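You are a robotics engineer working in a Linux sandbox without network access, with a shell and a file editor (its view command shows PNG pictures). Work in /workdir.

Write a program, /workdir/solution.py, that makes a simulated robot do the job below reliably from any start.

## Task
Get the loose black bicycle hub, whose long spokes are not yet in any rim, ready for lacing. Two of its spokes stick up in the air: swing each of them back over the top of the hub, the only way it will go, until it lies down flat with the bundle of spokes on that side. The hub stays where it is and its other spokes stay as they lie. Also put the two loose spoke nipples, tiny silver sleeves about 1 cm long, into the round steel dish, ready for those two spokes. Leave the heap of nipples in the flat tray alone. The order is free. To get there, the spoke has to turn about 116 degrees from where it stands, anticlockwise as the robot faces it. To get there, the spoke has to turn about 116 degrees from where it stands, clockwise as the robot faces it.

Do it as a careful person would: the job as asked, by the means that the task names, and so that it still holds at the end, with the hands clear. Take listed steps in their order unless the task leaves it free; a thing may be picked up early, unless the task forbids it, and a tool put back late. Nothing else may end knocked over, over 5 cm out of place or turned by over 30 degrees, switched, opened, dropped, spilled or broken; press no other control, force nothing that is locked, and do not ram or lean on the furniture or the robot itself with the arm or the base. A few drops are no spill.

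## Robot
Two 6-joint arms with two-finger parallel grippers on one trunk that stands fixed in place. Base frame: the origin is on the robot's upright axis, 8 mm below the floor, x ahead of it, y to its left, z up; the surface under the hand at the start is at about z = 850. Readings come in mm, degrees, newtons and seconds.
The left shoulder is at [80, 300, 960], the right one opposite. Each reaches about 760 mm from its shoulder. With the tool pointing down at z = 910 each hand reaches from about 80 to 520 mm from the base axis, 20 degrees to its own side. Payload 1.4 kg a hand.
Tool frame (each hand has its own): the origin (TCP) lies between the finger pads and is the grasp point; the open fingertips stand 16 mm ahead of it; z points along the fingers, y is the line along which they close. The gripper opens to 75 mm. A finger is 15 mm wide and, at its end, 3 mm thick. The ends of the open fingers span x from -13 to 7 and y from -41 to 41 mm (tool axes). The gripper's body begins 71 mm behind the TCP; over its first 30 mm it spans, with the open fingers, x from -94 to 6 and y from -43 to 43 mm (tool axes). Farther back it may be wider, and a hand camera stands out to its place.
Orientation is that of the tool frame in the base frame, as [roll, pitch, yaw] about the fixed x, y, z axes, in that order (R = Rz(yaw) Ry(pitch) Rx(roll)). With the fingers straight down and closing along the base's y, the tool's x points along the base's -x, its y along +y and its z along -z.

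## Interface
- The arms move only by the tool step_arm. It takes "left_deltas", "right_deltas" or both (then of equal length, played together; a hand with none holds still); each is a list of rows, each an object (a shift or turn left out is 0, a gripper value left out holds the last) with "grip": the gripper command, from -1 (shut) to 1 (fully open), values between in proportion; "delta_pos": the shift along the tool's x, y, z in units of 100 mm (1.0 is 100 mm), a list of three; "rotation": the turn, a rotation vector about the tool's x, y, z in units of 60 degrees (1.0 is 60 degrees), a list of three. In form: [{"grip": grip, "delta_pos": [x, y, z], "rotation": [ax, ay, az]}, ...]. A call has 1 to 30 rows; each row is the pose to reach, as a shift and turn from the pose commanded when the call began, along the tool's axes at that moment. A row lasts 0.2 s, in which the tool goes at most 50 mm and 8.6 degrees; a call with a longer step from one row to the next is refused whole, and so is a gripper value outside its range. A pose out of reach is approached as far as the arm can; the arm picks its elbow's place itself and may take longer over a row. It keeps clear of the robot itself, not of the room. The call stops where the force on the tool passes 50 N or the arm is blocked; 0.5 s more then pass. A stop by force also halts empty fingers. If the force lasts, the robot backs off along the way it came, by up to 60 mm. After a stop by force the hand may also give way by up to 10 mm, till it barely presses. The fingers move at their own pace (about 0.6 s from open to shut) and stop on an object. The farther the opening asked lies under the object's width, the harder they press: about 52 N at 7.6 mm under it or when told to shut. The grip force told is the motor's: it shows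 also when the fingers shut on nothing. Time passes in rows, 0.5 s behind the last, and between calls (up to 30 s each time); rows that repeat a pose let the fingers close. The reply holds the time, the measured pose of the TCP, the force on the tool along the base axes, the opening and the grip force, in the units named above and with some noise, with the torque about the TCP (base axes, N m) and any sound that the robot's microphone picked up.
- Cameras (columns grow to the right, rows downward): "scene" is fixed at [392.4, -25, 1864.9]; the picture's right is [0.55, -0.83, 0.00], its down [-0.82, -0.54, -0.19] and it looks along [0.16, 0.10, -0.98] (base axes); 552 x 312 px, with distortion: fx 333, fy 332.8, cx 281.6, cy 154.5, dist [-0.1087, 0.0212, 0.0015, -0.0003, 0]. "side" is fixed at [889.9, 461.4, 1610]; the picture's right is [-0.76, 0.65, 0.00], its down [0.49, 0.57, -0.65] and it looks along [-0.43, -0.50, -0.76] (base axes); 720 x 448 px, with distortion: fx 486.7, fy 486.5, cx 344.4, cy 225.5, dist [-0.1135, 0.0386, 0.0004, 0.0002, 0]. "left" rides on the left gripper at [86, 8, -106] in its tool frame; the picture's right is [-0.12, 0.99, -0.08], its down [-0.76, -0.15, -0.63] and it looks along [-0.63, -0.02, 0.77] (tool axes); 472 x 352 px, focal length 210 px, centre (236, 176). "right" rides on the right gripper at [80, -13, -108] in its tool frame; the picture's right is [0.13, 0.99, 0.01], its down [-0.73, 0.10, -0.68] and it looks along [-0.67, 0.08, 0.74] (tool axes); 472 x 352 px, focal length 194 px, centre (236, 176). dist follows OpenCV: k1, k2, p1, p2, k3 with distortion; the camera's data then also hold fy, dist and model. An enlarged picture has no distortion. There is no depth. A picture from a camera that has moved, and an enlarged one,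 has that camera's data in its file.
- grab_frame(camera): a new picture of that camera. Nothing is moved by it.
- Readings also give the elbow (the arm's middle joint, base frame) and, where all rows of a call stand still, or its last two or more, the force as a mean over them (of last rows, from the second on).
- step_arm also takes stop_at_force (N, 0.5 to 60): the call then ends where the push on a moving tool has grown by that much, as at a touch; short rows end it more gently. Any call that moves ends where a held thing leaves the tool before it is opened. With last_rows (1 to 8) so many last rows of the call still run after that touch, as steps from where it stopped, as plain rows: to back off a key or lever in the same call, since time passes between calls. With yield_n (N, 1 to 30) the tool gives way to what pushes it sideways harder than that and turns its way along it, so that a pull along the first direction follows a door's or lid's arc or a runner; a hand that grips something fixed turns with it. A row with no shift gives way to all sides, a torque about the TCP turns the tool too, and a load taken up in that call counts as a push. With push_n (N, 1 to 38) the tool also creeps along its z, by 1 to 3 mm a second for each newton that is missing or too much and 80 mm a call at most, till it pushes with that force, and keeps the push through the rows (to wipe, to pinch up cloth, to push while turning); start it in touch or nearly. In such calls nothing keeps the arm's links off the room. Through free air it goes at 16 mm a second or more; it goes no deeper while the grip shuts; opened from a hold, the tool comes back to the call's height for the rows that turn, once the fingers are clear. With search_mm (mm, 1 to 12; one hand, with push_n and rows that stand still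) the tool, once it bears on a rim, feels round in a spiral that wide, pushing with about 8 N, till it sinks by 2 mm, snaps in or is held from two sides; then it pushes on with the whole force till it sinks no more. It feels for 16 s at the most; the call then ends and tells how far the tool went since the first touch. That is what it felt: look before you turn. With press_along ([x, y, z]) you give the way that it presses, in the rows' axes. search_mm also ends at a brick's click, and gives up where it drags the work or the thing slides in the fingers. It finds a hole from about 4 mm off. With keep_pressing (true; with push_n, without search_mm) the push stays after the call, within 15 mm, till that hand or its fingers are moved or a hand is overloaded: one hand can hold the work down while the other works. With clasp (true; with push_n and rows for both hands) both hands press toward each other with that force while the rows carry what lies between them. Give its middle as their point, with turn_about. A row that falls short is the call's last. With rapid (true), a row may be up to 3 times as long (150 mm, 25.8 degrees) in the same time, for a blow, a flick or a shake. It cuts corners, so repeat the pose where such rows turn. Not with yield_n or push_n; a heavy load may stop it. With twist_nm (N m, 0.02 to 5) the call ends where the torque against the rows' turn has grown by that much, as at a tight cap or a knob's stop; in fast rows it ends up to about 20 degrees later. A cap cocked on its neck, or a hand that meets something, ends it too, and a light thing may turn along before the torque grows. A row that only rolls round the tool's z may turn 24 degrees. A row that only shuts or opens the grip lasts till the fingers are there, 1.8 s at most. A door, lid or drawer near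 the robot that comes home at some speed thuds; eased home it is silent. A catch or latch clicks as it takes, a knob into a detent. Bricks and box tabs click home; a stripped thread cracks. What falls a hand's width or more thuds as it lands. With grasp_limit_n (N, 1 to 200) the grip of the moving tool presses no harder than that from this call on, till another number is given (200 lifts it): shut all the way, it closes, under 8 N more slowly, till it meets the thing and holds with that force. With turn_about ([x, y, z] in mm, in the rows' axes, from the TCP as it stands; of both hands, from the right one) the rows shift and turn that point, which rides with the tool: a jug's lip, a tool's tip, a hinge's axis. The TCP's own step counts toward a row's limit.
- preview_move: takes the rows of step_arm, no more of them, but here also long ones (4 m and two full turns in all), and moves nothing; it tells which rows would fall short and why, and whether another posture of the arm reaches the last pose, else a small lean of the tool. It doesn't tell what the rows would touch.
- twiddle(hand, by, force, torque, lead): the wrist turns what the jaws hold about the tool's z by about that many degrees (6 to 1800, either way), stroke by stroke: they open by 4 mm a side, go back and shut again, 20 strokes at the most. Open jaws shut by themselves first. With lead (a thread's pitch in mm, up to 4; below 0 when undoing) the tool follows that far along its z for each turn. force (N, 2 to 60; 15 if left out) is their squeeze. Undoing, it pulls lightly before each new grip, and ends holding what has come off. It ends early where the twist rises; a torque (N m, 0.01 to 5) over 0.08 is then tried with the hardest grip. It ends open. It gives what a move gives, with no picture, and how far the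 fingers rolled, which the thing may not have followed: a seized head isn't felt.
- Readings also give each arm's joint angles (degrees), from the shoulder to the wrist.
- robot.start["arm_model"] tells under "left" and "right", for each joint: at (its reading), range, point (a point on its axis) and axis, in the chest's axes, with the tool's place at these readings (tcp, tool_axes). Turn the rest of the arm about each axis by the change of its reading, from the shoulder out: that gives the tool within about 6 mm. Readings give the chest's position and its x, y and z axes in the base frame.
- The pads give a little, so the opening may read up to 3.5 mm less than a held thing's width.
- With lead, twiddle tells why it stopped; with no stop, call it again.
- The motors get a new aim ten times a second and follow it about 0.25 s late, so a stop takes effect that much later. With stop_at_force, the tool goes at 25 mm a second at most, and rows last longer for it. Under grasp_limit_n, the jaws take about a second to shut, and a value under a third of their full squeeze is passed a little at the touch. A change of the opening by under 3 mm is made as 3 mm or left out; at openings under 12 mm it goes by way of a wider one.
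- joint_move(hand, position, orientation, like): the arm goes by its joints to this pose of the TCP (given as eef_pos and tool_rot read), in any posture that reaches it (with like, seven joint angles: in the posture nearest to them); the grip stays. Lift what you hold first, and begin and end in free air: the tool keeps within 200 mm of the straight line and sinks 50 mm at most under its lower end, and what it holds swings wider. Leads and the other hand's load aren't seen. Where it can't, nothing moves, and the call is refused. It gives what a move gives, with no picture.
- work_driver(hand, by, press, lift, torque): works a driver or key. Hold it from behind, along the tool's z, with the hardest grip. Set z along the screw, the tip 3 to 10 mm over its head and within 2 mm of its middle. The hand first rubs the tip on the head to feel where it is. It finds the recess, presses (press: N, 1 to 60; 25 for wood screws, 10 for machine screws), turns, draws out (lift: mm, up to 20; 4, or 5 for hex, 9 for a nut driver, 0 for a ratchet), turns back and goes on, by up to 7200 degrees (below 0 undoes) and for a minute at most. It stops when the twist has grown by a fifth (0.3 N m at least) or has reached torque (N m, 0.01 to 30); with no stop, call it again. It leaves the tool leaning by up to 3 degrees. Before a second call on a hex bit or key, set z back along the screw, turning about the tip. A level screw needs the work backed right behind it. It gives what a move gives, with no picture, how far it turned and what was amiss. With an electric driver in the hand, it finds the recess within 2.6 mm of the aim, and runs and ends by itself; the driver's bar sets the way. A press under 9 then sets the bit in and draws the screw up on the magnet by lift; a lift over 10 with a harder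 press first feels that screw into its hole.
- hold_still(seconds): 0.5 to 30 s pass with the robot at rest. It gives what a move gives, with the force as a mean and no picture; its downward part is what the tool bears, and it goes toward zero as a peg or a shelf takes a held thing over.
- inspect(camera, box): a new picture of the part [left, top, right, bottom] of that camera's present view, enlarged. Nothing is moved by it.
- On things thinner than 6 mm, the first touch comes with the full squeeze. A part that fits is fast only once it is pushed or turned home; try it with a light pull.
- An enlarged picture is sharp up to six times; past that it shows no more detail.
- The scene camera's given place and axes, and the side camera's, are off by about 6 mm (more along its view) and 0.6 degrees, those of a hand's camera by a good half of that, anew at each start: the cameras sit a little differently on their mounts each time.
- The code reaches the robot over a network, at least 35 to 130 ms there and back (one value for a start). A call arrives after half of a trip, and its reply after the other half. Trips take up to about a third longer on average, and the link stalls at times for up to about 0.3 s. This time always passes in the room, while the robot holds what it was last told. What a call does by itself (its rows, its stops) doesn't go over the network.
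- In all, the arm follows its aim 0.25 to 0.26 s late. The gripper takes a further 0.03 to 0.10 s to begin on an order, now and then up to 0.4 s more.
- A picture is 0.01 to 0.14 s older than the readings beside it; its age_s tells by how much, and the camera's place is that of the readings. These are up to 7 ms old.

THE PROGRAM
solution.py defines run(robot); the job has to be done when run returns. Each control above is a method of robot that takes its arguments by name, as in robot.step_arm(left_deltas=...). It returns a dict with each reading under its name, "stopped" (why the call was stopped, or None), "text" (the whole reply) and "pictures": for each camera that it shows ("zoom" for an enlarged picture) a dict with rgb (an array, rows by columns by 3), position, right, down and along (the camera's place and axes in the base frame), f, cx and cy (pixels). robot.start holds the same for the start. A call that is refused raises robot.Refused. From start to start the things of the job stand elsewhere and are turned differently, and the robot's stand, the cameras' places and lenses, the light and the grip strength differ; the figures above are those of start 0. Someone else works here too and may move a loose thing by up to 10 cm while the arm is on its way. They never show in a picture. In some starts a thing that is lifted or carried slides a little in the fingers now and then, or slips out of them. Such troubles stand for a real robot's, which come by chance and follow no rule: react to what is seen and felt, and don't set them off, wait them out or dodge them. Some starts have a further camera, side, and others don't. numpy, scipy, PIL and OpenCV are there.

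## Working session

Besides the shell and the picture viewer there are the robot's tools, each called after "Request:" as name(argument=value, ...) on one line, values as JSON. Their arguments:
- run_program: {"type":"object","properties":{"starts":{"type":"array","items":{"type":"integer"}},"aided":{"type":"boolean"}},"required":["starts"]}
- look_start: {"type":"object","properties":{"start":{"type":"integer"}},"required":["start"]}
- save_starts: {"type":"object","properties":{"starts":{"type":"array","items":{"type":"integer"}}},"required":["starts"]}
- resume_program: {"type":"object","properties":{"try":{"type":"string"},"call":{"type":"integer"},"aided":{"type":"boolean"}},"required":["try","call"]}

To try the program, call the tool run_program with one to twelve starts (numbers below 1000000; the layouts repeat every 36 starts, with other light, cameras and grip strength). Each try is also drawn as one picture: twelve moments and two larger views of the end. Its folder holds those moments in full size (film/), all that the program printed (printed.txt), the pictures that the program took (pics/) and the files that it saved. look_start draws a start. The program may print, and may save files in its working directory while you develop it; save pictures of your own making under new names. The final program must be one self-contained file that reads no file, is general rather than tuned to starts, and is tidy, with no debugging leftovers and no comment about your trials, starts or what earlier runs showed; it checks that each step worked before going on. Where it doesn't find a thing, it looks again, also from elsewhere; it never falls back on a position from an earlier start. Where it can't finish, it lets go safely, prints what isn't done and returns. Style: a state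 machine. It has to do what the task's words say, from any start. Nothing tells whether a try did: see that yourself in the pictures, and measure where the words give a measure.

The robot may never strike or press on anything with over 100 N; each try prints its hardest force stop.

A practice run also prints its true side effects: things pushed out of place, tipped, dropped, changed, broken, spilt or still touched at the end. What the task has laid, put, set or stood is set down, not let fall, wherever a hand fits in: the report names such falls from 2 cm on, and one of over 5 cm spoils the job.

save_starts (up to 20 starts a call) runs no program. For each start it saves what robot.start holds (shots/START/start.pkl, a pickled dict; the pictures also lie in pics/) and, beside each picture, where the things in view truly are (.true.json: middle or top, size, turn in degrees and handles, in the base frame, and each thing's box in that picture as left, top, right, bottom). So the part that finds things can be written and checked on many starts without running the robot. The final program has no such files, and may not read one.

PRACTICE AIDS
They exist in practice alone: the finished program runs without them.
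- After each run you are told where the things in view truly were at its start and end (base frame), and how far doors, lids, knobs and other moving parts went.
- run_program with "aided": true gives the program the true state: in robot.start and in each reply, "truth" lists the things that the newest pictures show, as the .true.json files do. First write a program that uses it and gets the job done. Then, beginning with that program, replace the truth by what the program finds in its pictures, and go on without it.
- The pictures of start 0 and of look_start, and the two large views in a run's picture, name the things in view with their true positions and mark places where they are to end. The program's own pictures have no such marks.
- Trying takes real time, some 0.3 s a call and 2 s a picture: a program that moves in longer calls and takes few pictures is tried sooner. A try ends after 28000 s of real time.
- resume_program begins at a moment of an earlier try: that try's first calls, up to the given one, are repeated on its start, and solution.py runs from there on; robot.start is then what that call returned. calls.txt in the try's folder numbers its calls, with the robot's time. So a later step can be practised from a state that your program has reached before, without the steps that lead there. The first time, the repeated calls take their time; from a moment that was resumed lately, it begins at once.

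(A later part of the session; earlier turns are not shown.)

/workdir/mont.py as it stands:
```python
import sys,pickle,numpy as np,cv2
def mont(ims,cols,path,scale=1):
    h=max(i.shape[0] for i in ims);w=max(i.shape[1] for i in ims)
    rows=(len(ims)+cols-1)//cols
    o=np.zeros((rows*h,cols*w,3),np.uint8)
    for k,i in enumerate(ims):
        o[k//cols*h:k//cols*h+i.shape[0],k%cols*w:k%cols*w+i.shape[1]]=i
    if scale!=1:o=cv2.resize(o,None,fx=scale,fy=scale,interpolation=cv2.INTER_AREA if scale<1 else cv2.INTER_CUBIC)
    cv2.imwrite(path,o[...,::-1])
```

View /workdir/v/a.png

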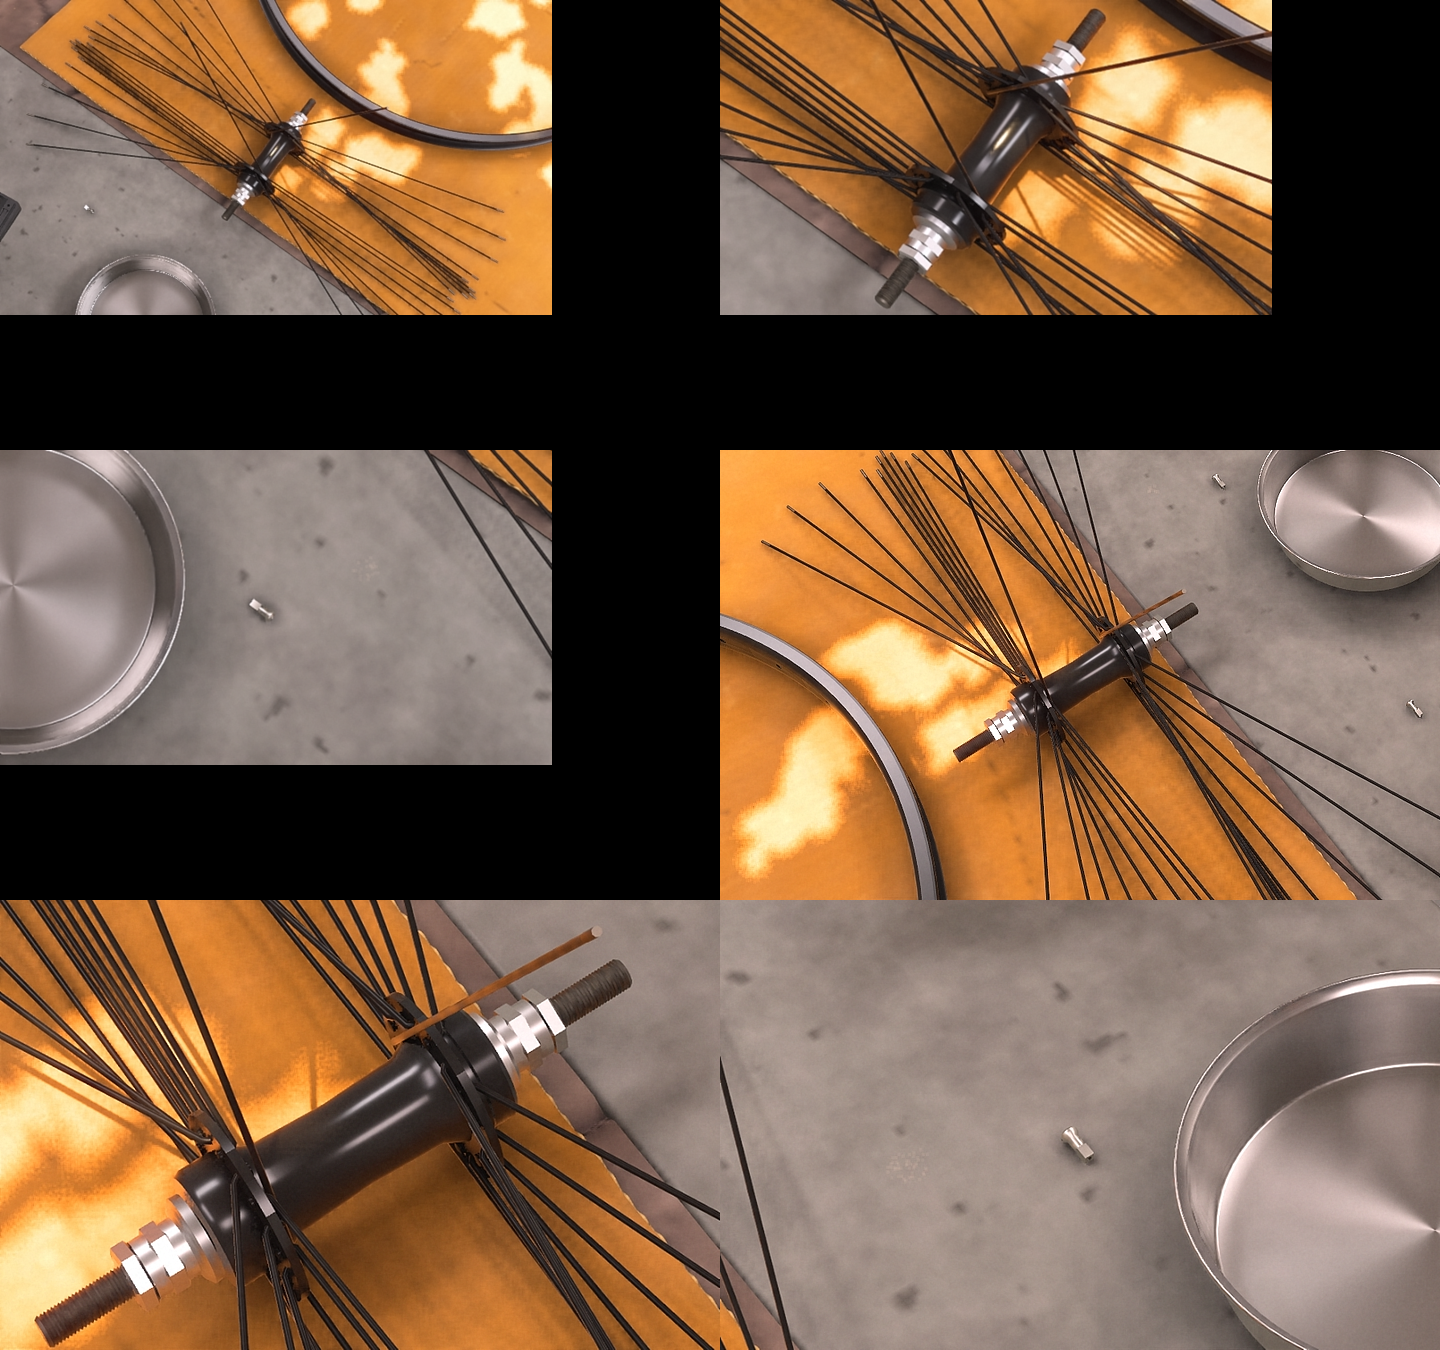

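```bash
cd /workdir; cat > truth.py <<'E'
import json,pickle,glob,numpy as np
def things(s):
    th={}
    for f in glob.glob(f'/workdir/shots/{s}/pics/*.true.json'):
        for t in json.load(open(f))['things']:
            th[(t['name'],tuple(t.get('centre',t.get('top',[]))))]=t
    return list(th.values())
def standing(T):
    far=[t for t in T if t['name']=='spoke' and t['now']<-131][0]
    near=[t for t in T if t['name']=='spoke' and t['now']>131][0]
    return far,near
E
python3 -c "
from truth import *
np.set_printoptions(precision=1,suppress=True,linewidth=200)
M={};hub=[]
for s in range(40):
    T=things(s); far,near=standing(T)
    sp=[t for t in T if t['name']=='spoke']
    L=np.mean([np.linalg.norm(np.subtract(t['centre'],t['pivot'])) for t in sp])*2
    a=-np.array(far['axis']);a/=np.linalg.norm(a); b=np.cross([0,0,1],a); R=np.array([a,b,[0,0,1]])
    o=(np.array(far['pivot'])+near['pivot'])/2
    k=L/280
    for t in sp: M.setdefault(round(t['now']),[]).append(np.r_[R@(t['pivot']-o)/k,R@(t['centre']-o)/k])
    d=[t for t in T if 'dish' in t['name']][0]
    for t in T:
        if 'hub' in t['name']: hub.append(np.r_[R@(t['centre']-o)/k,np.array(t['size'])/k])
    print(s,o,'yaw %.0f'%np.degrees(np.arctan2(a[1],a[0])),'L %.0f'%L,'tab',d['foot_top_z'][0],'h %.1f'%((o[2]-d['foot_top_z'][0])/k),'dish',(R@(d['centre']-o)/k)[:2],np.array(d['size'])/k,[ (R@(t['centre']-o)/k)[:2].round().tolist() for t in T if t['name']=='spoke nipple'])
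for n,v in sorted(M.items()): print(n,len(v),np.mean(v,0),np.std(v,0).max().round(1))
print(np.mean(hub,0))
"
```

```text
0 [725.  42. 878.] yaw -3 L 290 tab 850.0 h 27.0 dish [-251.5    0. ] [163.2 159.4  47.3] [[-188.0, -104.0]]
1 [623.5  16.5 767. ] yaw -3 L 252 tab 742.0 h 27.7 dish [-261.2  -27.3] [146.5 143.1  43.3] []
2 [569.5 107.  746.5] yaw 2 L 251 tab 722.0 h 27.4 dish [-267.4   88.5] [149.8 145.3  41.4] []
3 [696.5 -15.5 872. ] yaw 4 L 287 tab 844.0 h 27.3 dish [-237.8   32.8] [161.9 158.   45.8] [[-188.0, -107.0]]
4 [598.5  71.  756. ] yaw 6 L 250 tab 732.0 h 26.9 dish [-288.8   33.2] [155.7 152.3  42.6] []
5 [660.   38.5 868. ] yaw -4 L 287 tab 840.0 h 27.3 dish [-280.8   92.1] [150.  146.1  45.8] []
6 [610.5  36.  776. ] yaw -6 L 257 tab 751.0 h 27.2 dish [-286.7   90.4] [150.3 147.1  45.8] [[-173.0, 122.0]]
7 [553.5  54.  763. ] yaw -2 L 256 tab 738.0 h 27.4 dish [-283.    -5.2] [163.1 158.7  47.1] []
8 [567.5  92.  749.5] yaw 6 L 250 tab 725.0 h 27.5 dish [-201.2   11.1] [146.8 142.4  40.4] []
9 [560.  -7. 761.] yaw -3 L 256 tab 737.0 h 26.2 dish [-192.2   11.5] [152.9 148.6  41.5] [[-174.0, 122.0]]
10 [571.5  15.5 757.5] yaw -1 L 254 tab 733.0 h 27.0 dish [-227.7  -13.9] [158.9 154.5  45.3] []
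11 [688.   -1.5 874. ] yaw -1 L 288 tab 846.0 h 27.2 dish [-219.4   34. ] [164.3 160.4  42.8] [[-187.0, -106.0]]
12 [609.5  45.5 784. ] yaw -5 L 260 tab 759.0 h 26.9 dish [-280.    -4.6] [153.  148.6  46.3] []
13 [633.   81.  771.5] yaw 1 L 254 tab 747.0 h 27.0 dish [-268.8    4.9] [160.9 157.6  47.4] [[-175.0, 121.0]]
14 [636.  -36.5 758.5] yaw -6 L 250 tab 734.0 h 27.4 dish [-209.6  -27.4] [162.1 158.8  44.7] [[-186.0, -129.0]]
15 [666. -40. 878.] yaw -4 L 289 tab 850.0 h 27.1 dish [-186.8    4.4] [147.3 143.4  41.7] [[-189.0, -105.0], [-177.0, 146.0]]
16 [589.   92.  839.5] yaw 2 L 277 tab 813.0 h 26.8 dish [-273.7   41.6] [161.7 157.6  44.5] [[-190.0, -104.0], [-180.0, 146.0]]
17 [425.  388.5 773. ] yaw 42 L 258 tab 748.0 h 27.1 dish [-273.    13.7] [163.9 160.6  45.6] [[-173.0, 121.0]]
18 [621.  94. 755.] yaw 2 L 250 tab 731.0 h 26.9 dish [-210.6   -2.6] [162.3 157.8  45.9] []
19 [676.5  40.  834. ] yaw 1 L 279 tab 807.0 h 27.1 dish [-274.7   32.8] [146.3 142.3  46.1] [[-190.0, -104.0]]
20 [611.5 -58.  765. ] yaw -6 L 255 tab 740.0 h 27.5 dish [-222.1  -17.8] [150.7 146.3  40.7] []
21 [573.   22.5 777. ] yaw -1 L 258 tab 752.0 h 27.1 dish [-199.6    3.1] [149.7 145.3  47.7] [[-184.0, -130.0]]
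22 [626.5  65.5 851. ] yaw 4 L 280 tab 824.0 h 27.0 dish [-247.     9.8] [148.7 144.8  46.9] [[-189.0, -104.0], [-178.0, 146.0]]
23 [690.5  -2.5 862.5] yaw 7 L 285 tab 835.0 h 27.0 dish [-237.7    2.6] [157.2 153.3  45.2] [[-178.0, 147.0]]
24 [676.5 -36.  872.5] yaw -5 L 289 tab 845.0 h 26.7 dish [-240.2   42.1] [154.1 150.3  42.7] [[-187.0, -106.0], [-178.0, 144.0]]
25 [582.5  81.  760.5] yaw 1 L 252 tab 736.0 h 27.2 dish [-221.3   18.9] [160.  156.7  45.6] [[-185.0, -130.0]]
26 [550.5  21.  764. ] yaw -3 L 257 tab 739.0 h 27.3 dish [-212.1   -5.1] [160.3 155.9  41.4] [[-185.0, -129.0]]
27 [561.5 -28.5 760.5] yaw -4 L 254 tab 736.0 h 27.1 dish [-212.8  -19.9] [166.7 162.3  46.4] []
28 [681.  -11.5 864. ] yaw -4 L 288 tab 836.0 h 27.2 dish [-289.8   46.5] [157.5 153.6  41.8] [[-189.0, -105.0], [-178.0, 145.0]]
29 [591.5 -68.  861.5] yaw -5 L 286 tab 834.0 h 26.9 dish [-278.3  149.4] [157.5 153.5  41.1] [[-188.0, -105.0], [-178.0, 145.0]]
30 [561.5  61.  777. ] yaw -1 L 259 tab 752.0 h 27.1 dish [-271.5   33. ] [167.8 164.6  42.2] [[-184.0, -131.0]]
31 [726.5  25.  861. ] yaw -2 L 287 tab 833.0 h 27.3 dish [-282.8   14. ] [167.5 162.7  45.8] [[-188.0, -106.0], [-178.0, 145.0]]
32 [637.   22.5 861. ] yaw -3 L 288 tab 833.0 h 27.2 dish [-288.1   99.9] [167.1 163.3  42.8] [[-188.0, -104.0]]
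33 [608.   31.5 859. ] yaw -2 L 289 tab 831.0 h 27.2 dish [-276.1   45.6] [148.5 144.6  47.5] [[-188.0, -107.0], [-179.0, 144.0]]
34 [590.5  86.  851. ] yaw 4 L 285 tab 824.0 h 26.5 dish [-206.3    1.6] [156.3 152.4  44.2] [[-179.0, 145.0]]
35 [585.   2. 786.] yaw -6 L 261 tab 761.0 h 26.9 dish [-228.3    1.7] [153.6 149.3  44.1] []
36 [725.   42.5 878. ] yaw -3 L 290 tab 850.0 h 27.1 dish [-251.6   -0.5] [163.3 159.5  47.4] [[-188.0, -105.0], [-177.0, 146.0]]
37 [623.5  16.5 767. ] yaw -3 L 252 tab 742.0 h 27.7 dish [-261.2  -27.3] [146.4 143.1  43.3] [[-175.0, 121.0]]
38 [569.5 107.  746.5] yaw 2 L 251 tab 722.0 h 27.4 dish [-267.2   88.5] [149.7 145.2  41.3] []
39 [696.5 -15.5 872. ] yaw 4 L 287 tab 844.0 h 27.3 dish [-237.8   32.8] [162.  158.1  45.9] [[-179.0, 144.0]]
-132 40 [ 28.9  22.6  -2.   23.9 -29.1 127.9] 0.4
-102 32 [ -33.7    0.6   29.5  -82.3 -127.7    1.7] 0.5
-91 5 [  28.6   -3.4   29.3   16.3 -140.6    3.6] 0.6
-89 23 [-28.8   0.4 -17.4 -27.6 140.4 -19.6] 0.6
-81 1 [ -28.6   -7.8   28.1  -17.  -144.9    2.9] 0.0
-80 9 [ -28.8   -7.4   28.2  -16.4 -144.5    3. ] 0.5
-69 33 [-33.8   8.6 -16.  -38.3 148.4 -18.9] 0.6
-61 32 [ -33.9  -14.5   24.   -71.1 -147.1   -1.2] 0.5
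-58 1 [ 28.9  11.8 -13.8  26.9 151.8 -17.7] 0.0
-49 3 [  28.8  -17.1   21.1   18.6 -155.2   -0.5] 0.9
-48 27 [-28.8  15.5 -11.8 -24.7 155.5 -17. ] 0.7
-38 11 [ -28.7  -19.9   18.1  -20.2 -158.2   -2. ] 0.6
-26 37 [-33.8  20.8  -5.7 -58.3 158.3 -15.9] 0.6
-18 30 [ -33.8  -22.5   10.3  -60.8 -158.7   -8.1] 0.6
-6 2 [  28.8  -23.     6.2   22.1 -162.5   -8.3] 0.4
-5 28 [-28.7  23.7   1.8 -21.8 162.9 -10. ] 0.8
18 38 [-33.8  23.6  10.2 -79.7 154.7  -8.1] 0.6
26 24 [ -33.8  -19.8   -5.7  -49.8 -158.7  -15.1] 0.7
27 4 [ 29.   22.5  14.1  20.3 161.   -4. ] 0.5
38 26 [-28.8  20.9  17.7 -19.2 159.2  -2.1] 0.6
48 11 [ -28.9  -14.5  -11.9  -27.8 -154.5  -16.9] 0.6
61 22 [-33.7  15.7  24.  -95.6 138.7  -1.1] 0.6
62 17 [-34.   15.7  24.1 -95.9 138.6  -1.2] 0.6
69 12 [ -33.9   -7.7  -15.9  -36.8 -147.6  -18.8] 0.8
70 7 [ 28.8  12.4  26.6  16.7 149.7   2.3] 0.5
80 20 [-28.8   8.7  28.2 -16.4 145.7   2.9] 0.5
132 40 [-28.9 -22.6   2.  -23.9  51.3 120.8] 0.4
[  0.1   0.7   6.   59.6  58.2 188.1]
```

```bash
cd /workdir; cat > lib0.py <<'E'
import pickle, numpy as np, cv2
from scipy.spatial.transform import Rotation as Rot
def unit(v):
    v=np.asarray(v,float); return v/np.linalg.norm(v,axis=-1,keepdims=True)
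def proj(p,X):
    d=np.array(X,float)-p['position']; x=d@p['right']/(d@p['along']); y=d@p['down']/(d@p['along'])
    if p.get('dist') is not None:
        k1,k2,p1,p2,k3=p['dist']; r=x*x+y*y; s=1+k1*r+k2*r*r
        x,y=x*s+2*p1*x*y+p2*(r+2*x*x),y*s+p1*(r+2*y*y)+2*p2*x*y
    return np.stack([p['f']*x+p['cx'],p.get('fy',p['f'])*y+p['cy']],-1)
def rmat(rpy): return Rot.from_euler('xyz',rpy,degrees=True).as_matrix()
def tool(heading,lean,roll=0):
    "lean 0: fingers down; 90: level along heading"
    return (Rot.from_euler('z',heading,degrees=True)*Rot.from_euler('y',180-lean,degrees=True)*Rot.from_euler('z',roll,degrees=True)).as_matrix()
class Log:
    def __init__(s,robot):
        s.r=robot; s.log=[('start',{},robot.start)]; s.start=robot.start; s.Refused=robot.Refused; s.last=dict(robot.start)
    def __getattr__(s,n):
        def f(**k):
            r=getattr(s.r,n)(**k); s.log.append((n,k,r)); s.last.update(r); return r
        return f
    def save(s): pickle.dump(s.log,open('log.pkl','wb'))
class Arm:
    def __init__(s,rb,h):
        s.rb=rb;s.h=h;s.cp,s.cR=s.pose()
    def pose(s): return np.array(s.rb.last[s.h+'_eef_pos']),rmat(s.rb.last[s.h+'_tool_rot'])
    def path(s,poses,grip=None,step=40,turn=8,hold=0,**kw):
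        rows=[];p0,R0=s.cp,s.cR
        for p,R in poses:
            p=np.array(p,float); rv=Rot.from_matrix(R0.T@R).as_rotvec()
            n=int(max(1,np.ceil(np.linalg.norm(p-p0)/step),np.ceil(np.degrees(np.linalg.norm(rv))/turn)))
            rows+=[(p0+(p-p0)*i/n,R0@Rot.from_rotvec(rv*i/n).as_matrix()) for i in range(1,n+1)]
            p0,R0=p,R
        rows+=[rows[-1]]*hold
        for i in range(0,len(rows),30):
            d=[{'delta_pos':(s.cR.T@(p-s.cp)/100).tolist(),'rotation':(np.degrees(Rot.from_matrix(s.cR.T@R).as_rotvec())/60).tolist()} for p,R in rows[i:i+30]]
            if grip is not None:
                for x in d:x['grip']=float(grip/37.5-1)
            r=s.rb.step_arm(**{s.h+'_deltas':d},**kw); s.cp,s.cR=rows[i:i+30][-1]
            if r['stopped']: print('STOP',r['stopped']); s.cp,s.cR=s.pose(); break
        return r
    def go(s,p,R=None,**k): return s.path([(p,s.cR if R is None else R)],**k)
    def err(s):
        p,R=s.pose(); return (p-s.cp).round(1),np.degrees(Rot.from_matrix(R@s.cR.T).as_rotvec()).round(1)
def zoom(rb,cam,X,z,p=None):
    p=p or rb.start['pictures'][cam]; H,W=p['rgb'].shape[:2]; u=proj(p,X)
    w,h=W/z,H/z; l=np.clip(u[0]-w/2,0,W-w); t=np.clip(u[1]-h/2,0,H-h)
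    return rb.inspect(camera=cam,box=[int(l),int(t),int(l+w),int(t+h)])
E
cat > e1.py <<'E'
def run(robot):
    rb=Log(robot); L=Arm(rb,'left'); Rr=Arm(rb,'right')
    out=open('out.txt','w')
    def P(*a): print(*a,file=out,flush=True)
    try:
        zoom(rb,'scene',[280,-112,1060],2.5)
        for X in ([700,200,750],[700,-200,750],[650,250,750],[650,-230,750],[720,100,750],[720,-100,750]): zoom(rb,'side',X,8)
        L.go([300,300,1000],tool(0,0))
        for roll,g in ((0,75),(90,75),(90,0),(-90,20),(0,0)):
            Rr.go([350,-150,900],tool(0,0,roll),grip=g,hold=3); P(Rr.err(),rb.last['right_finger_gap'],rb.last['right_ft_force'])
            zoom(rb,'scene',[350,-150,950],2.2)
            rb.grab_frame(camera='right')
        for A,sg in ((Rr,-1),(L,1)):
            for p,hd,lean,roll in (([400,sg*150,1000],-sg*25,45,0),([450,sg*100,1000],-sg*25,60,0),([500,sg*100,1000],-sg*25,60,0),([520,sg*50,930],-sg*25,75,0),([520,sg*50,930],-sg*25,85,45),([520,sg*50,930],-sg*25,85,-45),([520,sg*200,850],0,70,0),([400,sg*150,1000],-sg*25,45,0)):
                A.go(p,tool(hd,lean,roll),grip=75); P(p,A.err(),rb.last[A.h+'_joint angles'],rb.last[A.h+'_ft_force'])
                rb.grab_frame(camera=A.h)
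            A.go([300,sg*300,1000],tool(0,0))
    finally: rb.save()
E
cat lib0.py e1.py > solution.py
```

```text
(no output)
```

Request:
run_program(starts=[1], aided=true)

```text
start 1: the program ran to its end; ended at 53 s after 57 calls; force stops 0; side effects: none; picture: runs/004_start1/film.png
truly, at the start (base frame, mm): spoke middle [644.0, -11.0, 882.0], turned to -131.8 degrees (shut -132.0, open 132.0); spoke middle [605.0, 64.0, 876.0], turned to 131.8 degrees (shut -132.0, open 132.0); steel parts dish middle [387.0, 6.0, 762.0], turned -99.0 degrees; spoke middle [545.0, 147.0, 766.0], turned to 61.4 degrees (shut -132.0, open 132.0); spoke middle [560.0, 160.0, 759.0], turned to 17.8 degrees (shut -132.0, open 132.0); spoke middle [580.0, 162.0, 752.0], turned to -25.9 degrees (shut -132.0, open 132.0); spoke middle [597.0, 152.0, 750.0], turned to -68.9 degrees (shut -132.0, open 132.0); spoke middle [617.0, 149.0, 769.0], turned to 80.3 degrees (shut -132.0, open 132.0); spoke middle [615.0, 161.0, 765.0], turned to 38.1 degrees (shut -132.0, open 132.0); spoke middle [606.0, 144.0, 749.0], turned to -89.2 degrees (shut -132.0, open 132.0); spoke middle [543.0, -94.0, 768.0], turned to -102.4 degrees (shut -132.0, open 132.0); spoke middle [613.0, 164.0, 758.0], turned to -5.2 degrees (shut -132.0, open 132.0); spoke middle [610.0, 158.0, 751.0], turned to -48.1 degrees (shut -132.0, open 132.0); spoked rear hub middle [624.0, 17.0, 772.0], turned -93.0 degrees; spoke middle [552.0, -112.0, 766.0], turned to -60.9 degrees (shut -132.0, open 132.0); spoke middle [647.0, 150.0, 769.0], turned to 69.9 degrees (shut -132.0, open 132.0)
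truly, at the end (base frame, mm): spoke middle [644.0, -11.0, 882.0], turned to -131.8 degrees (shut -132.0, open 132.0); spoke middle [605.0, 64.0, 876.0], turned to 131.8 degrees (shut -132.0, open 132.0); steel parts dish middle [387.0, 6.0, 762.0], turned -99.0 degrees; spoke nipple middle [473.0, 135.0, 745.0], turned -93.0 degrees; spoke middle [545.0, 147.0, 766.0], turned to 61.4 degrees (shut -132.0, open 132.0); spoke middle [560.0, 160.0, 759.0], turned to 17.8 degrees (shut -132.0, open 132.0); spoke middle [552.0, -112.0, 766.0], turned to -60.9 degrees (shut -132.0, open 132.0); spoke middle [543.0, -94.0, 768.0], turned to -102.4 degrees (shut -132.0, open 132.0); spoke middle [560.0, -123.0, 759.0], turned to -17.8 degrees (shut -132.0, open 132.0); spoke middle [580.0, 162.0, 752.0], turned to -25.9 degrees (shut -132.0, open 132.0); front axle nut middle [361.0, -604.0, 746.0], turned -129.0 degrees; reflector bag middle [590.0, -467.0, 771.0], turned -93.0 degrees; spoke middle [570.0, -124.0, 752.0], turned to 25.7 degrees (shut -132.0, open 132.0); spoke middle [597.0, 152.0, 750.0], turned to -68.9 degrees (shut -132.0, open 132.0); spoke middle [615.0, 161.0, 765.0], turned to 38.1 degrees (shut -132.0, open 132.0); spoke middle [597.0, -125.0, 765.0], turned to -38.3 degrees (shut -132.0, open 132.0)
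truly, parts that move: spoke turns from -132 (shut) to 132 (open) degrees: -131.8 at the start, -131.8 to -131.8 on the way, -131.8 at the end; spoke turns from -132 (shut) to 132 (open) degrees: 131.8 at the start, 131.8 to 131.8 on the way, 131.8 at the end; spoke turns from -132 (shut) to 132 (open) degrees: 61.4 at the start, 61.4 to 61.4 on the way, 61.4 at the end; spoke turns from -132 (shut) to 132 (open) degrees: 17.8 at the start, 17.8 to 17.8 on the way, 17.8 at the end; spoke turns from -132 (shut) to 132 (open) degrees: -25.9 at the start, -25.9 to -25.9 on the way, -25.9 at the end; spoke turns from -132 (shut) to 132 (open) degrees: -68.9 at the start, -68.9 to -68.9 on the way, -68.9 at the end; spoke turns from -132 (shut) to 132 (open) degrees: 80.3 at the start, 80.3 to 80.3 on the way, 80.3 at the end; spoke turns from -132 (shut) to 132 (open) degrees: 38.1 at the start, 38.1 to 38.1 on the way, 38.1 at the end
```

```bash
cd /workdir; cat runs/004_start1/out.txt | sed 's/array//g'; python3 -c "
from mont import *
L=pickle.load(open('runs/004_start1/log.pkl','rb'))
P=[(i,n,k,p) for i,(n,k,r) in enumerate(L) for p in r['pictures'].values() if i]
mont([p['rgb'] for i,n,k,p in P if k['camera']=='scene'],3,'v/a.png')
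mont([p['rgb'] for i,n,k,p in P if n=='grab_frame'][1:],4,'v/b.png')
"
```

```text
(([0.2, 3.7, 5.5]), ([ 0.2, -0.4, -0.1])) 75.0 [-0.3, 0.3, 1.0]
(([ 0.7, -0.2, -1.7]), ([-0.3,  0.6, -0.1])) 75.0 [3.5, 0.8, 1.2]
(([ 0.6, -0.2, -1.6]), ([-0.3,  0.6, -0. ])) 0.0 [2.4, 0.3, -0.1]
(([ 0.1, -1.7, -2.5]), ([-0.2,  0.3, -0.8])) 20.0 [3.4, 1.2, 0.2]
(([-0.6,  1.7, -1.8]), ([-0.1,  0.1,  0.5])) 0.0 [0.9, 1.2, -0.9]
[400, -150, 1000] (([ 0.3,  1.6, -1.5]), ([-0.1,  0.3, -0.2])) [23.8, -7.9, 0.0, 116.5, 26.8, 89.2, -0.7] [4.0, 3.5, 3.7]
[450, -100, 1000] (([-1. , -0.8,  3.7]), ([-0. , -0.2,  0.2])) [27.9, -3.0, 0.0, 121.1, 1.7, 92.3, 1.3] [1.1, -1.0, 2.8]
[500, -100, 1000] (([-4.6, -1.8,  1. ]), ([-0. ,  0.2, -0.2])) [24.4, 6.2, 0.0, 111.9, 2.1, 89.6, -0.2] [-7.0, -1.1, -2.7]
[520, -50, 930] (([ 0.3, -0.2,  7.3]), ([ 0.1, -0.5,  0.1])) [29.9, 20.7, 0.0, 124.4, -40.6, 94.6, 1.1] [0.5, -0.1, 4.2]
[520, -50, 930] (([0.2, 1.1, 4.7]), ([-0.1, -0.3,  0.1])) [25.3, 27.9, 0.0, 131.4, -64.5, 90.3, 44.9] [0.5, 1.7, 3.7]
[520, -50, 930] (([-1.6, -2.3, -1.1]), ([-0.2,  0.6,  0.2])) [34.7, 28.7, 0.0, 130.7, -63.7, 99.4, -44.0] [-2.0, -1.8, 2.5]
[520, -200, 850] (([-0.2,  1.9, -2. ]), ([-0.3, -0.3,  0.1])) [17.9, 28.0, 0.0, 137.1, -54.5, 106.9, 5.9] [0.2, 1.5, -0.8]
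[400, -150, 1000] (([ 0.2,  0. , -6.8]), ([-0.4,  0.3, -0.7])) [23.7, -7.9, 0.0, 117.7, 25.6, 89.7, -0.6] [-2.1, -2.2, -3.8]
[400, 150, 1000] (([ 0.7, -1.3, -0.3]), ([-0.3,  0.6,  0. ])) [23.4, -7.8, 0.0, 116.0, 27.2, 88.6, -0.8] [5.1, -1.0, 3.5]
[450, 100, 1000] (([-1.1,  0. ,  3.5]), ([-0.1, -0.3, -0. ])) [28.1, -3.0, 0.0, 121.2, 1.5, 92.6, 1.5] [-1.4, 2.6, 0.8]
[500, 100, 1000] (([-4.3,  1. , -2.1]), ([0.2, 0.5, 0.5])) [24.5, 6.6, 0.0, 112.0, 1.9, 90.0, 0.1] [-5.3, 2.0, -1.0]
[520, 50, 930] (([ 1.6, -0.5,  6.1]), ([-0.1, -0.5, -0.1])) [29.9, 21.2, 0.0, 124.2, -40.9, 94.6, 1.1] [1.4, 0.8, 4.1]
[520, 50, 930] (([1.5, 0. , 4.8]), ([-0.6, -0.2, -0.2])) [34.7, 28.7, 0.0, 129.9, -63.9, 99.5, -43.7] [1.8, -0.2, 3.0]
[520, 50, 930] (([ 0.2, -1.1,  5.1]), ([ 0.3, -0.4,  0.3])) [25.5, 27.7, 0.0, 131.4, -64.3, 90.7, 44.7] [-1.3, 0.2, 3.4]
[520, 200, 850] (([ 0.7, -3.6,  3.8]), ([-0.6, -0.2, -0.2])) [17.7, 26.8, 0.0, 136.8, -53.0, 106.2, 6.7] [1.3, -0.8, 3.6]
[400, 150, 1000] (([ 0.3,  2. , -6. ]), ([0.3, 0.4, 0.5])) [23.3, -8.1, 0.0, 117.6, 26.0, 89.3, -0.9] [0.8, 0.5, -3.6]
```

View /workdir/v/a.png

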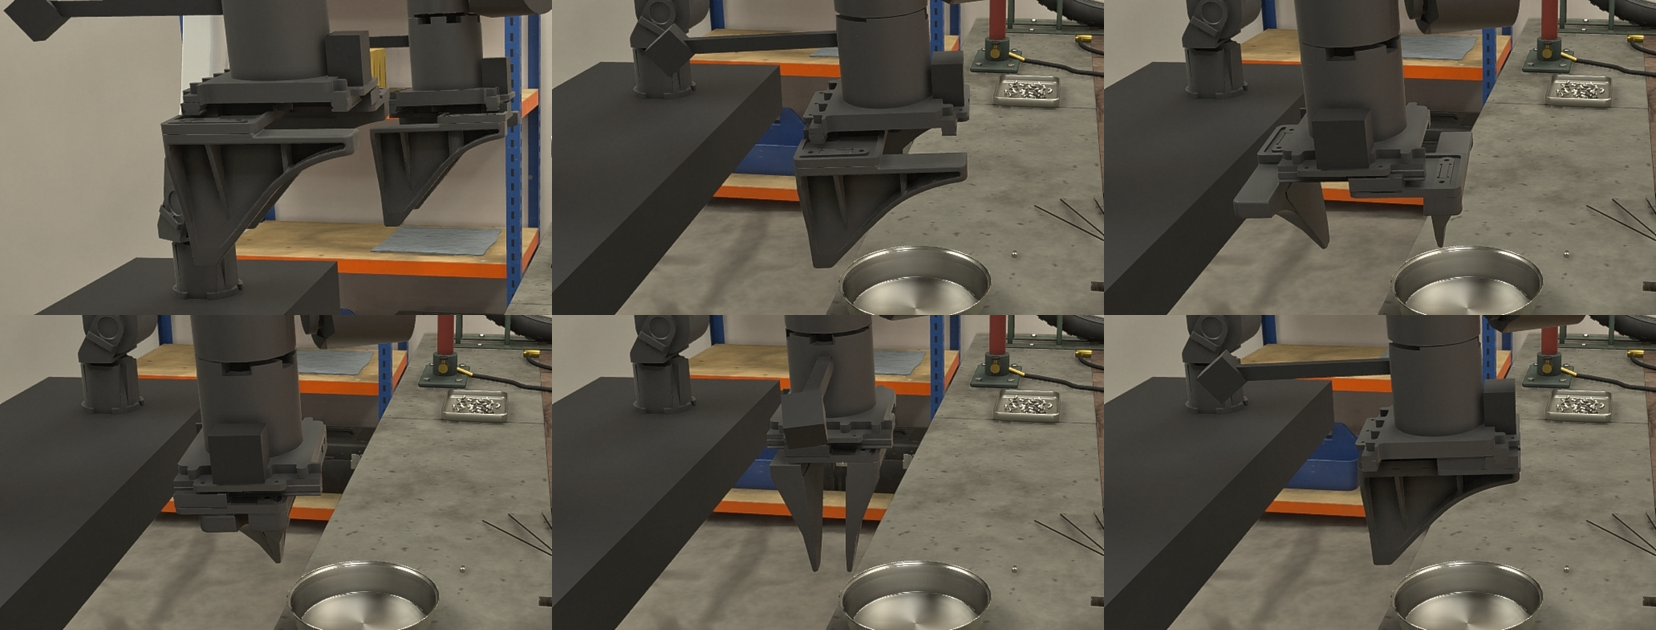

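View /workdir/v/b.png

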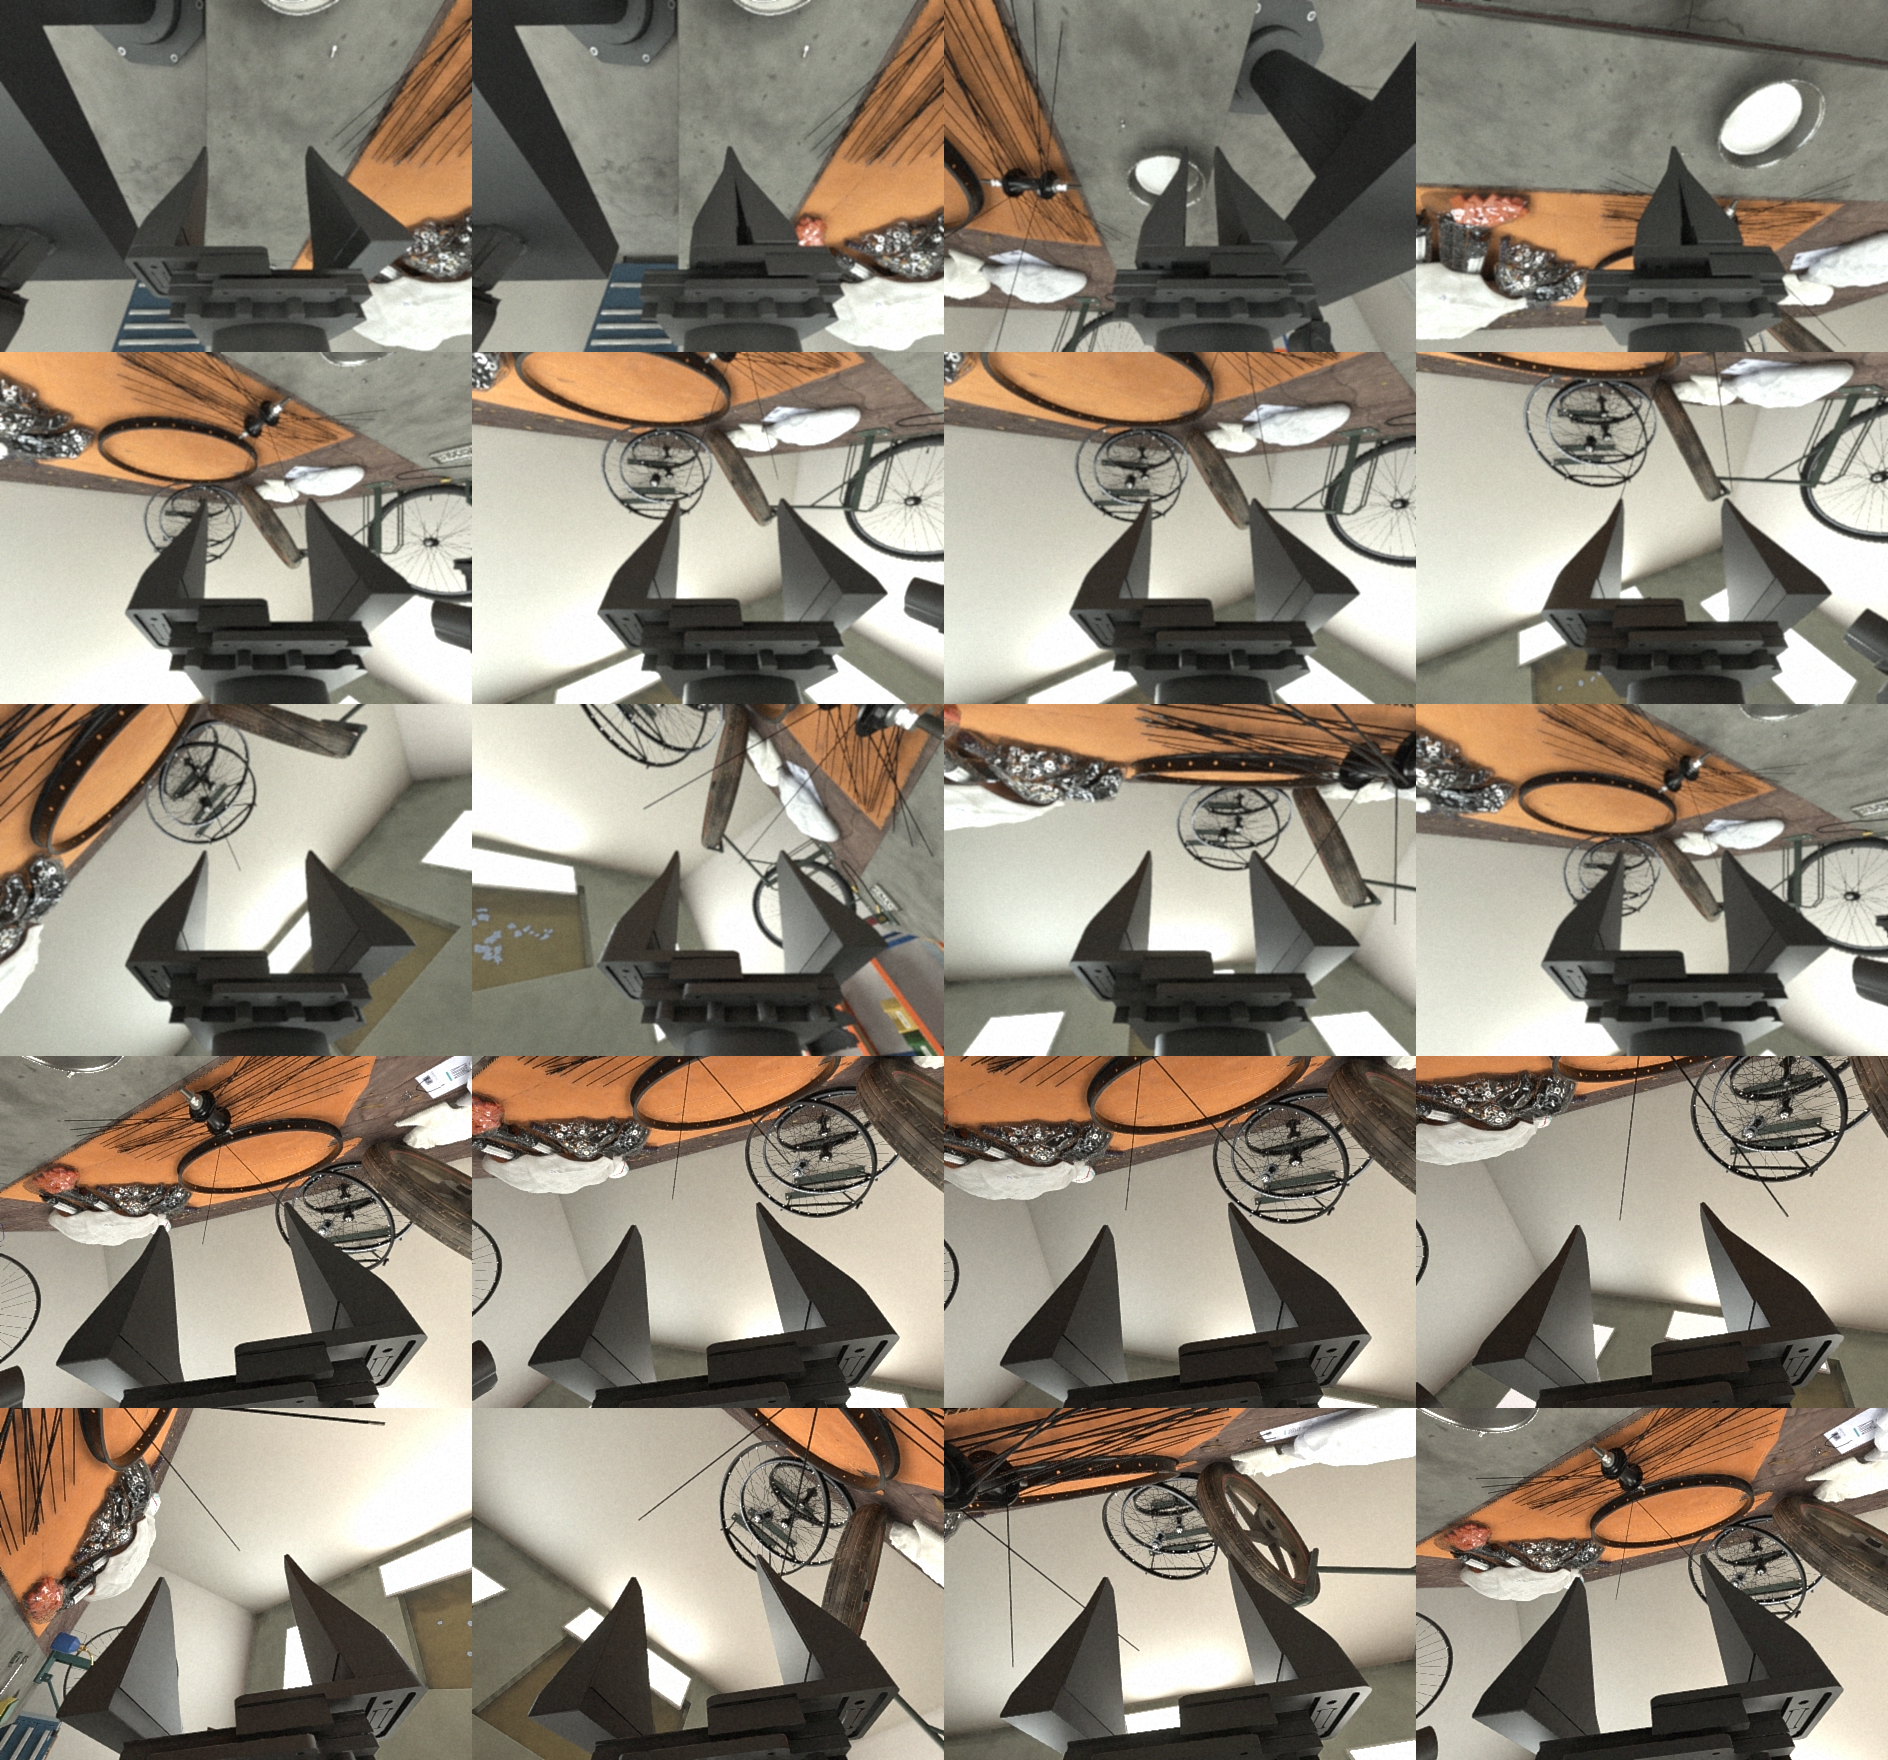

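```bash
cd /workdir; cat > a1.py <<'E'
from lib0 import *
from truth import *
from mont import mont
np.set_printoptions(precision=1,suppress=True,linewidth=200)
L=pickle.load(open('runs/004_start1/log.pkl','rb'))
last={};S={}
sc=[]
for n,k,r in L:
    last.update(r)
    for t in r.get('truth',[]):
        if t['name']=='spoke': S[tuple(t['pivot'])]=t
    if n=='inspect' and k['camera']=='scene': sc.append((r['pictures']['zoom'],np.array(last['right_eef_pos']),rmat(last['right_tool_rot'])))
print(len(S))
far,near=standing(list(S.values()))
a=unit(-np.array(far['axis'])); b=np.cross([0,0,1],a); R=np.array([a,b,[0,0,1]]); o=(np.array(far['pivot'])+near['pivot'])/2;k=252/280
for t in sorted(S.values(),key=lambda t:(round((R@(t['pivot']-o))[0]/k/5),t['now'])): print(t['now'],R@(t['pivot']-o)/k,R@(t['centre']-o)/k)
ims=[]
for (p,pos,Rt),ax in ((sc[5],0),(sc[4],1)):
    u,v=np.meshgrid(np.arange(-130,130,.33),np.arange(-170,30,.33))
    X=pos+u[...,None]*Rt[:,ax]+v[...,None]*Rt[:,2]
    uv=proj(p,X).astype(np.float32)
    im=cv2.remap(p['rgb'],uv[...,0],uv[...,1],cv2.INTER_CUBIC); im=(255*(im/255)**.6).astype(np.uint8)
    for g in range(-120,130,20): x=int((g+130)/.33); cv2.line(im,(x,0),(x,900),(255,0,0) if g==0 else (0,255,255),1); cv2.putText(im,str(g),(x,12),0,.4,(255,0,0))
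    for g in range(-160,30,20): y=int((g+170)/.33); cv2.line(im,(0,y),(900,y),(255,0,0) if g==0 else (0,255,255),1); cv2.putText(im,str(g),(0,y),0,.4,(255,0,0))
    ims.append(im)
mont(ims,2,'v/a.png')
ims=[]
G=[list(r['pictures'].values())[0] for n,k,r in L if n=='grab_frame']
for p in (L[0][2]['pictures']['left'],G[5],G[13],G[19]):
    im=cv2.resize(p['rgb'],None,fx=1.6,fy=1.6)
    for t in S.values():
        A=np.array(t['pivot']);B=2*np.array(t['centre'])-A
        if min((A-p['position'])@p['along'],(B-p['position'])@p['along'])>10: cv2.line(im,tuple((proj(p,A)*1.6).astype(int)),tuple((proj(p,B)*1.6).astype(int)),(0,255,255),1)
    ims.append(im)
mont(ims,2,'v/b.png')
E
python3 a1.py
```

```text
27
-102.4 [-34.    0.7  28.9] [ -81.9 -127.9    1.1]
-68.9 [-33.4   8.6 -16.7] [-38.4 148.5 -18.9]
-60.9 [-34.2 -14.9  23.3] [ -70.8 -147.3   -1.1]
-25.9 [-34.1  20.8  -5.6] [-57.9 158.5 -16.7]
-17.8 [-33.7 -22.6  10. ] [ -61.1 -158.9   -8.9]
17.8 [-34.3  24.1  10. ] [-80.  154.9  -8.9]
25.7 [-33.8 -20.4  -5.6] [ -50.  -159.4  -16.7]
61.4 [-33.8  15.2  23.3] [-95.8 139.5  -1.1]
68.7 [-33.5  -8.1 -16.7] [ -36.2 -148.5  -18.9]
-89.2 [-28.4  -0.  -17.8] [-27.9 140.2 -20. ]
-80.5 [-29.   -7.9  27.8] [ -16.3 -145.1    2.2]
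-48.1 [-28.2  15.6 -12.2] [-24.4 156.  -17.8]
-38.3 [-28.3 -20.1  17.8] [ -20.  -158.7   -2.2]
-5.2 [-28.7  23.3   1.1] [-21.5 162.9 -10. ]
38.1 [-28.5  21.1  17.8] [-19.  159.7  -2.2]
47.8 [-28.6 -14.5 -12.2] [ -28.  -154.7  -17.8]
80.3 [-28.9   8.8  27.8] [-16.  146.5   2.2]
131.8 [-29.3 -22.3   2.2] [-23.7  51.5 121.1]
-131.8 [29.3 22.3 -2.2] [ 24.6 -29.1 127.8]
-90.7 [28.6 -3.3 28.9] [  16.8 -140.9    3.3]
-58.6 [ 28.8  12.3 -14.4] [ 28.1 152.5 -18.9]
-49.0 [ 29.4 -17.7  21.1] [  20.  -156.3   -1.1]
-5.9 [ 28.7 -23.3   5.6] [  22.6 -162.8   -7.8]
27.3 [29.3 22.3 13.3] [ 20.9 162.1  -4.4]
37.2 [ 29.4 -17.7  -8.9] [  24.5 -158.3  -15.6]
69.9 [28.8 12.3 26.7] [ 17.2 149.6   2.2]
78.9 [ 28.6  -3.3 -17.8] [  28.1 -143.6  -20. ]
```

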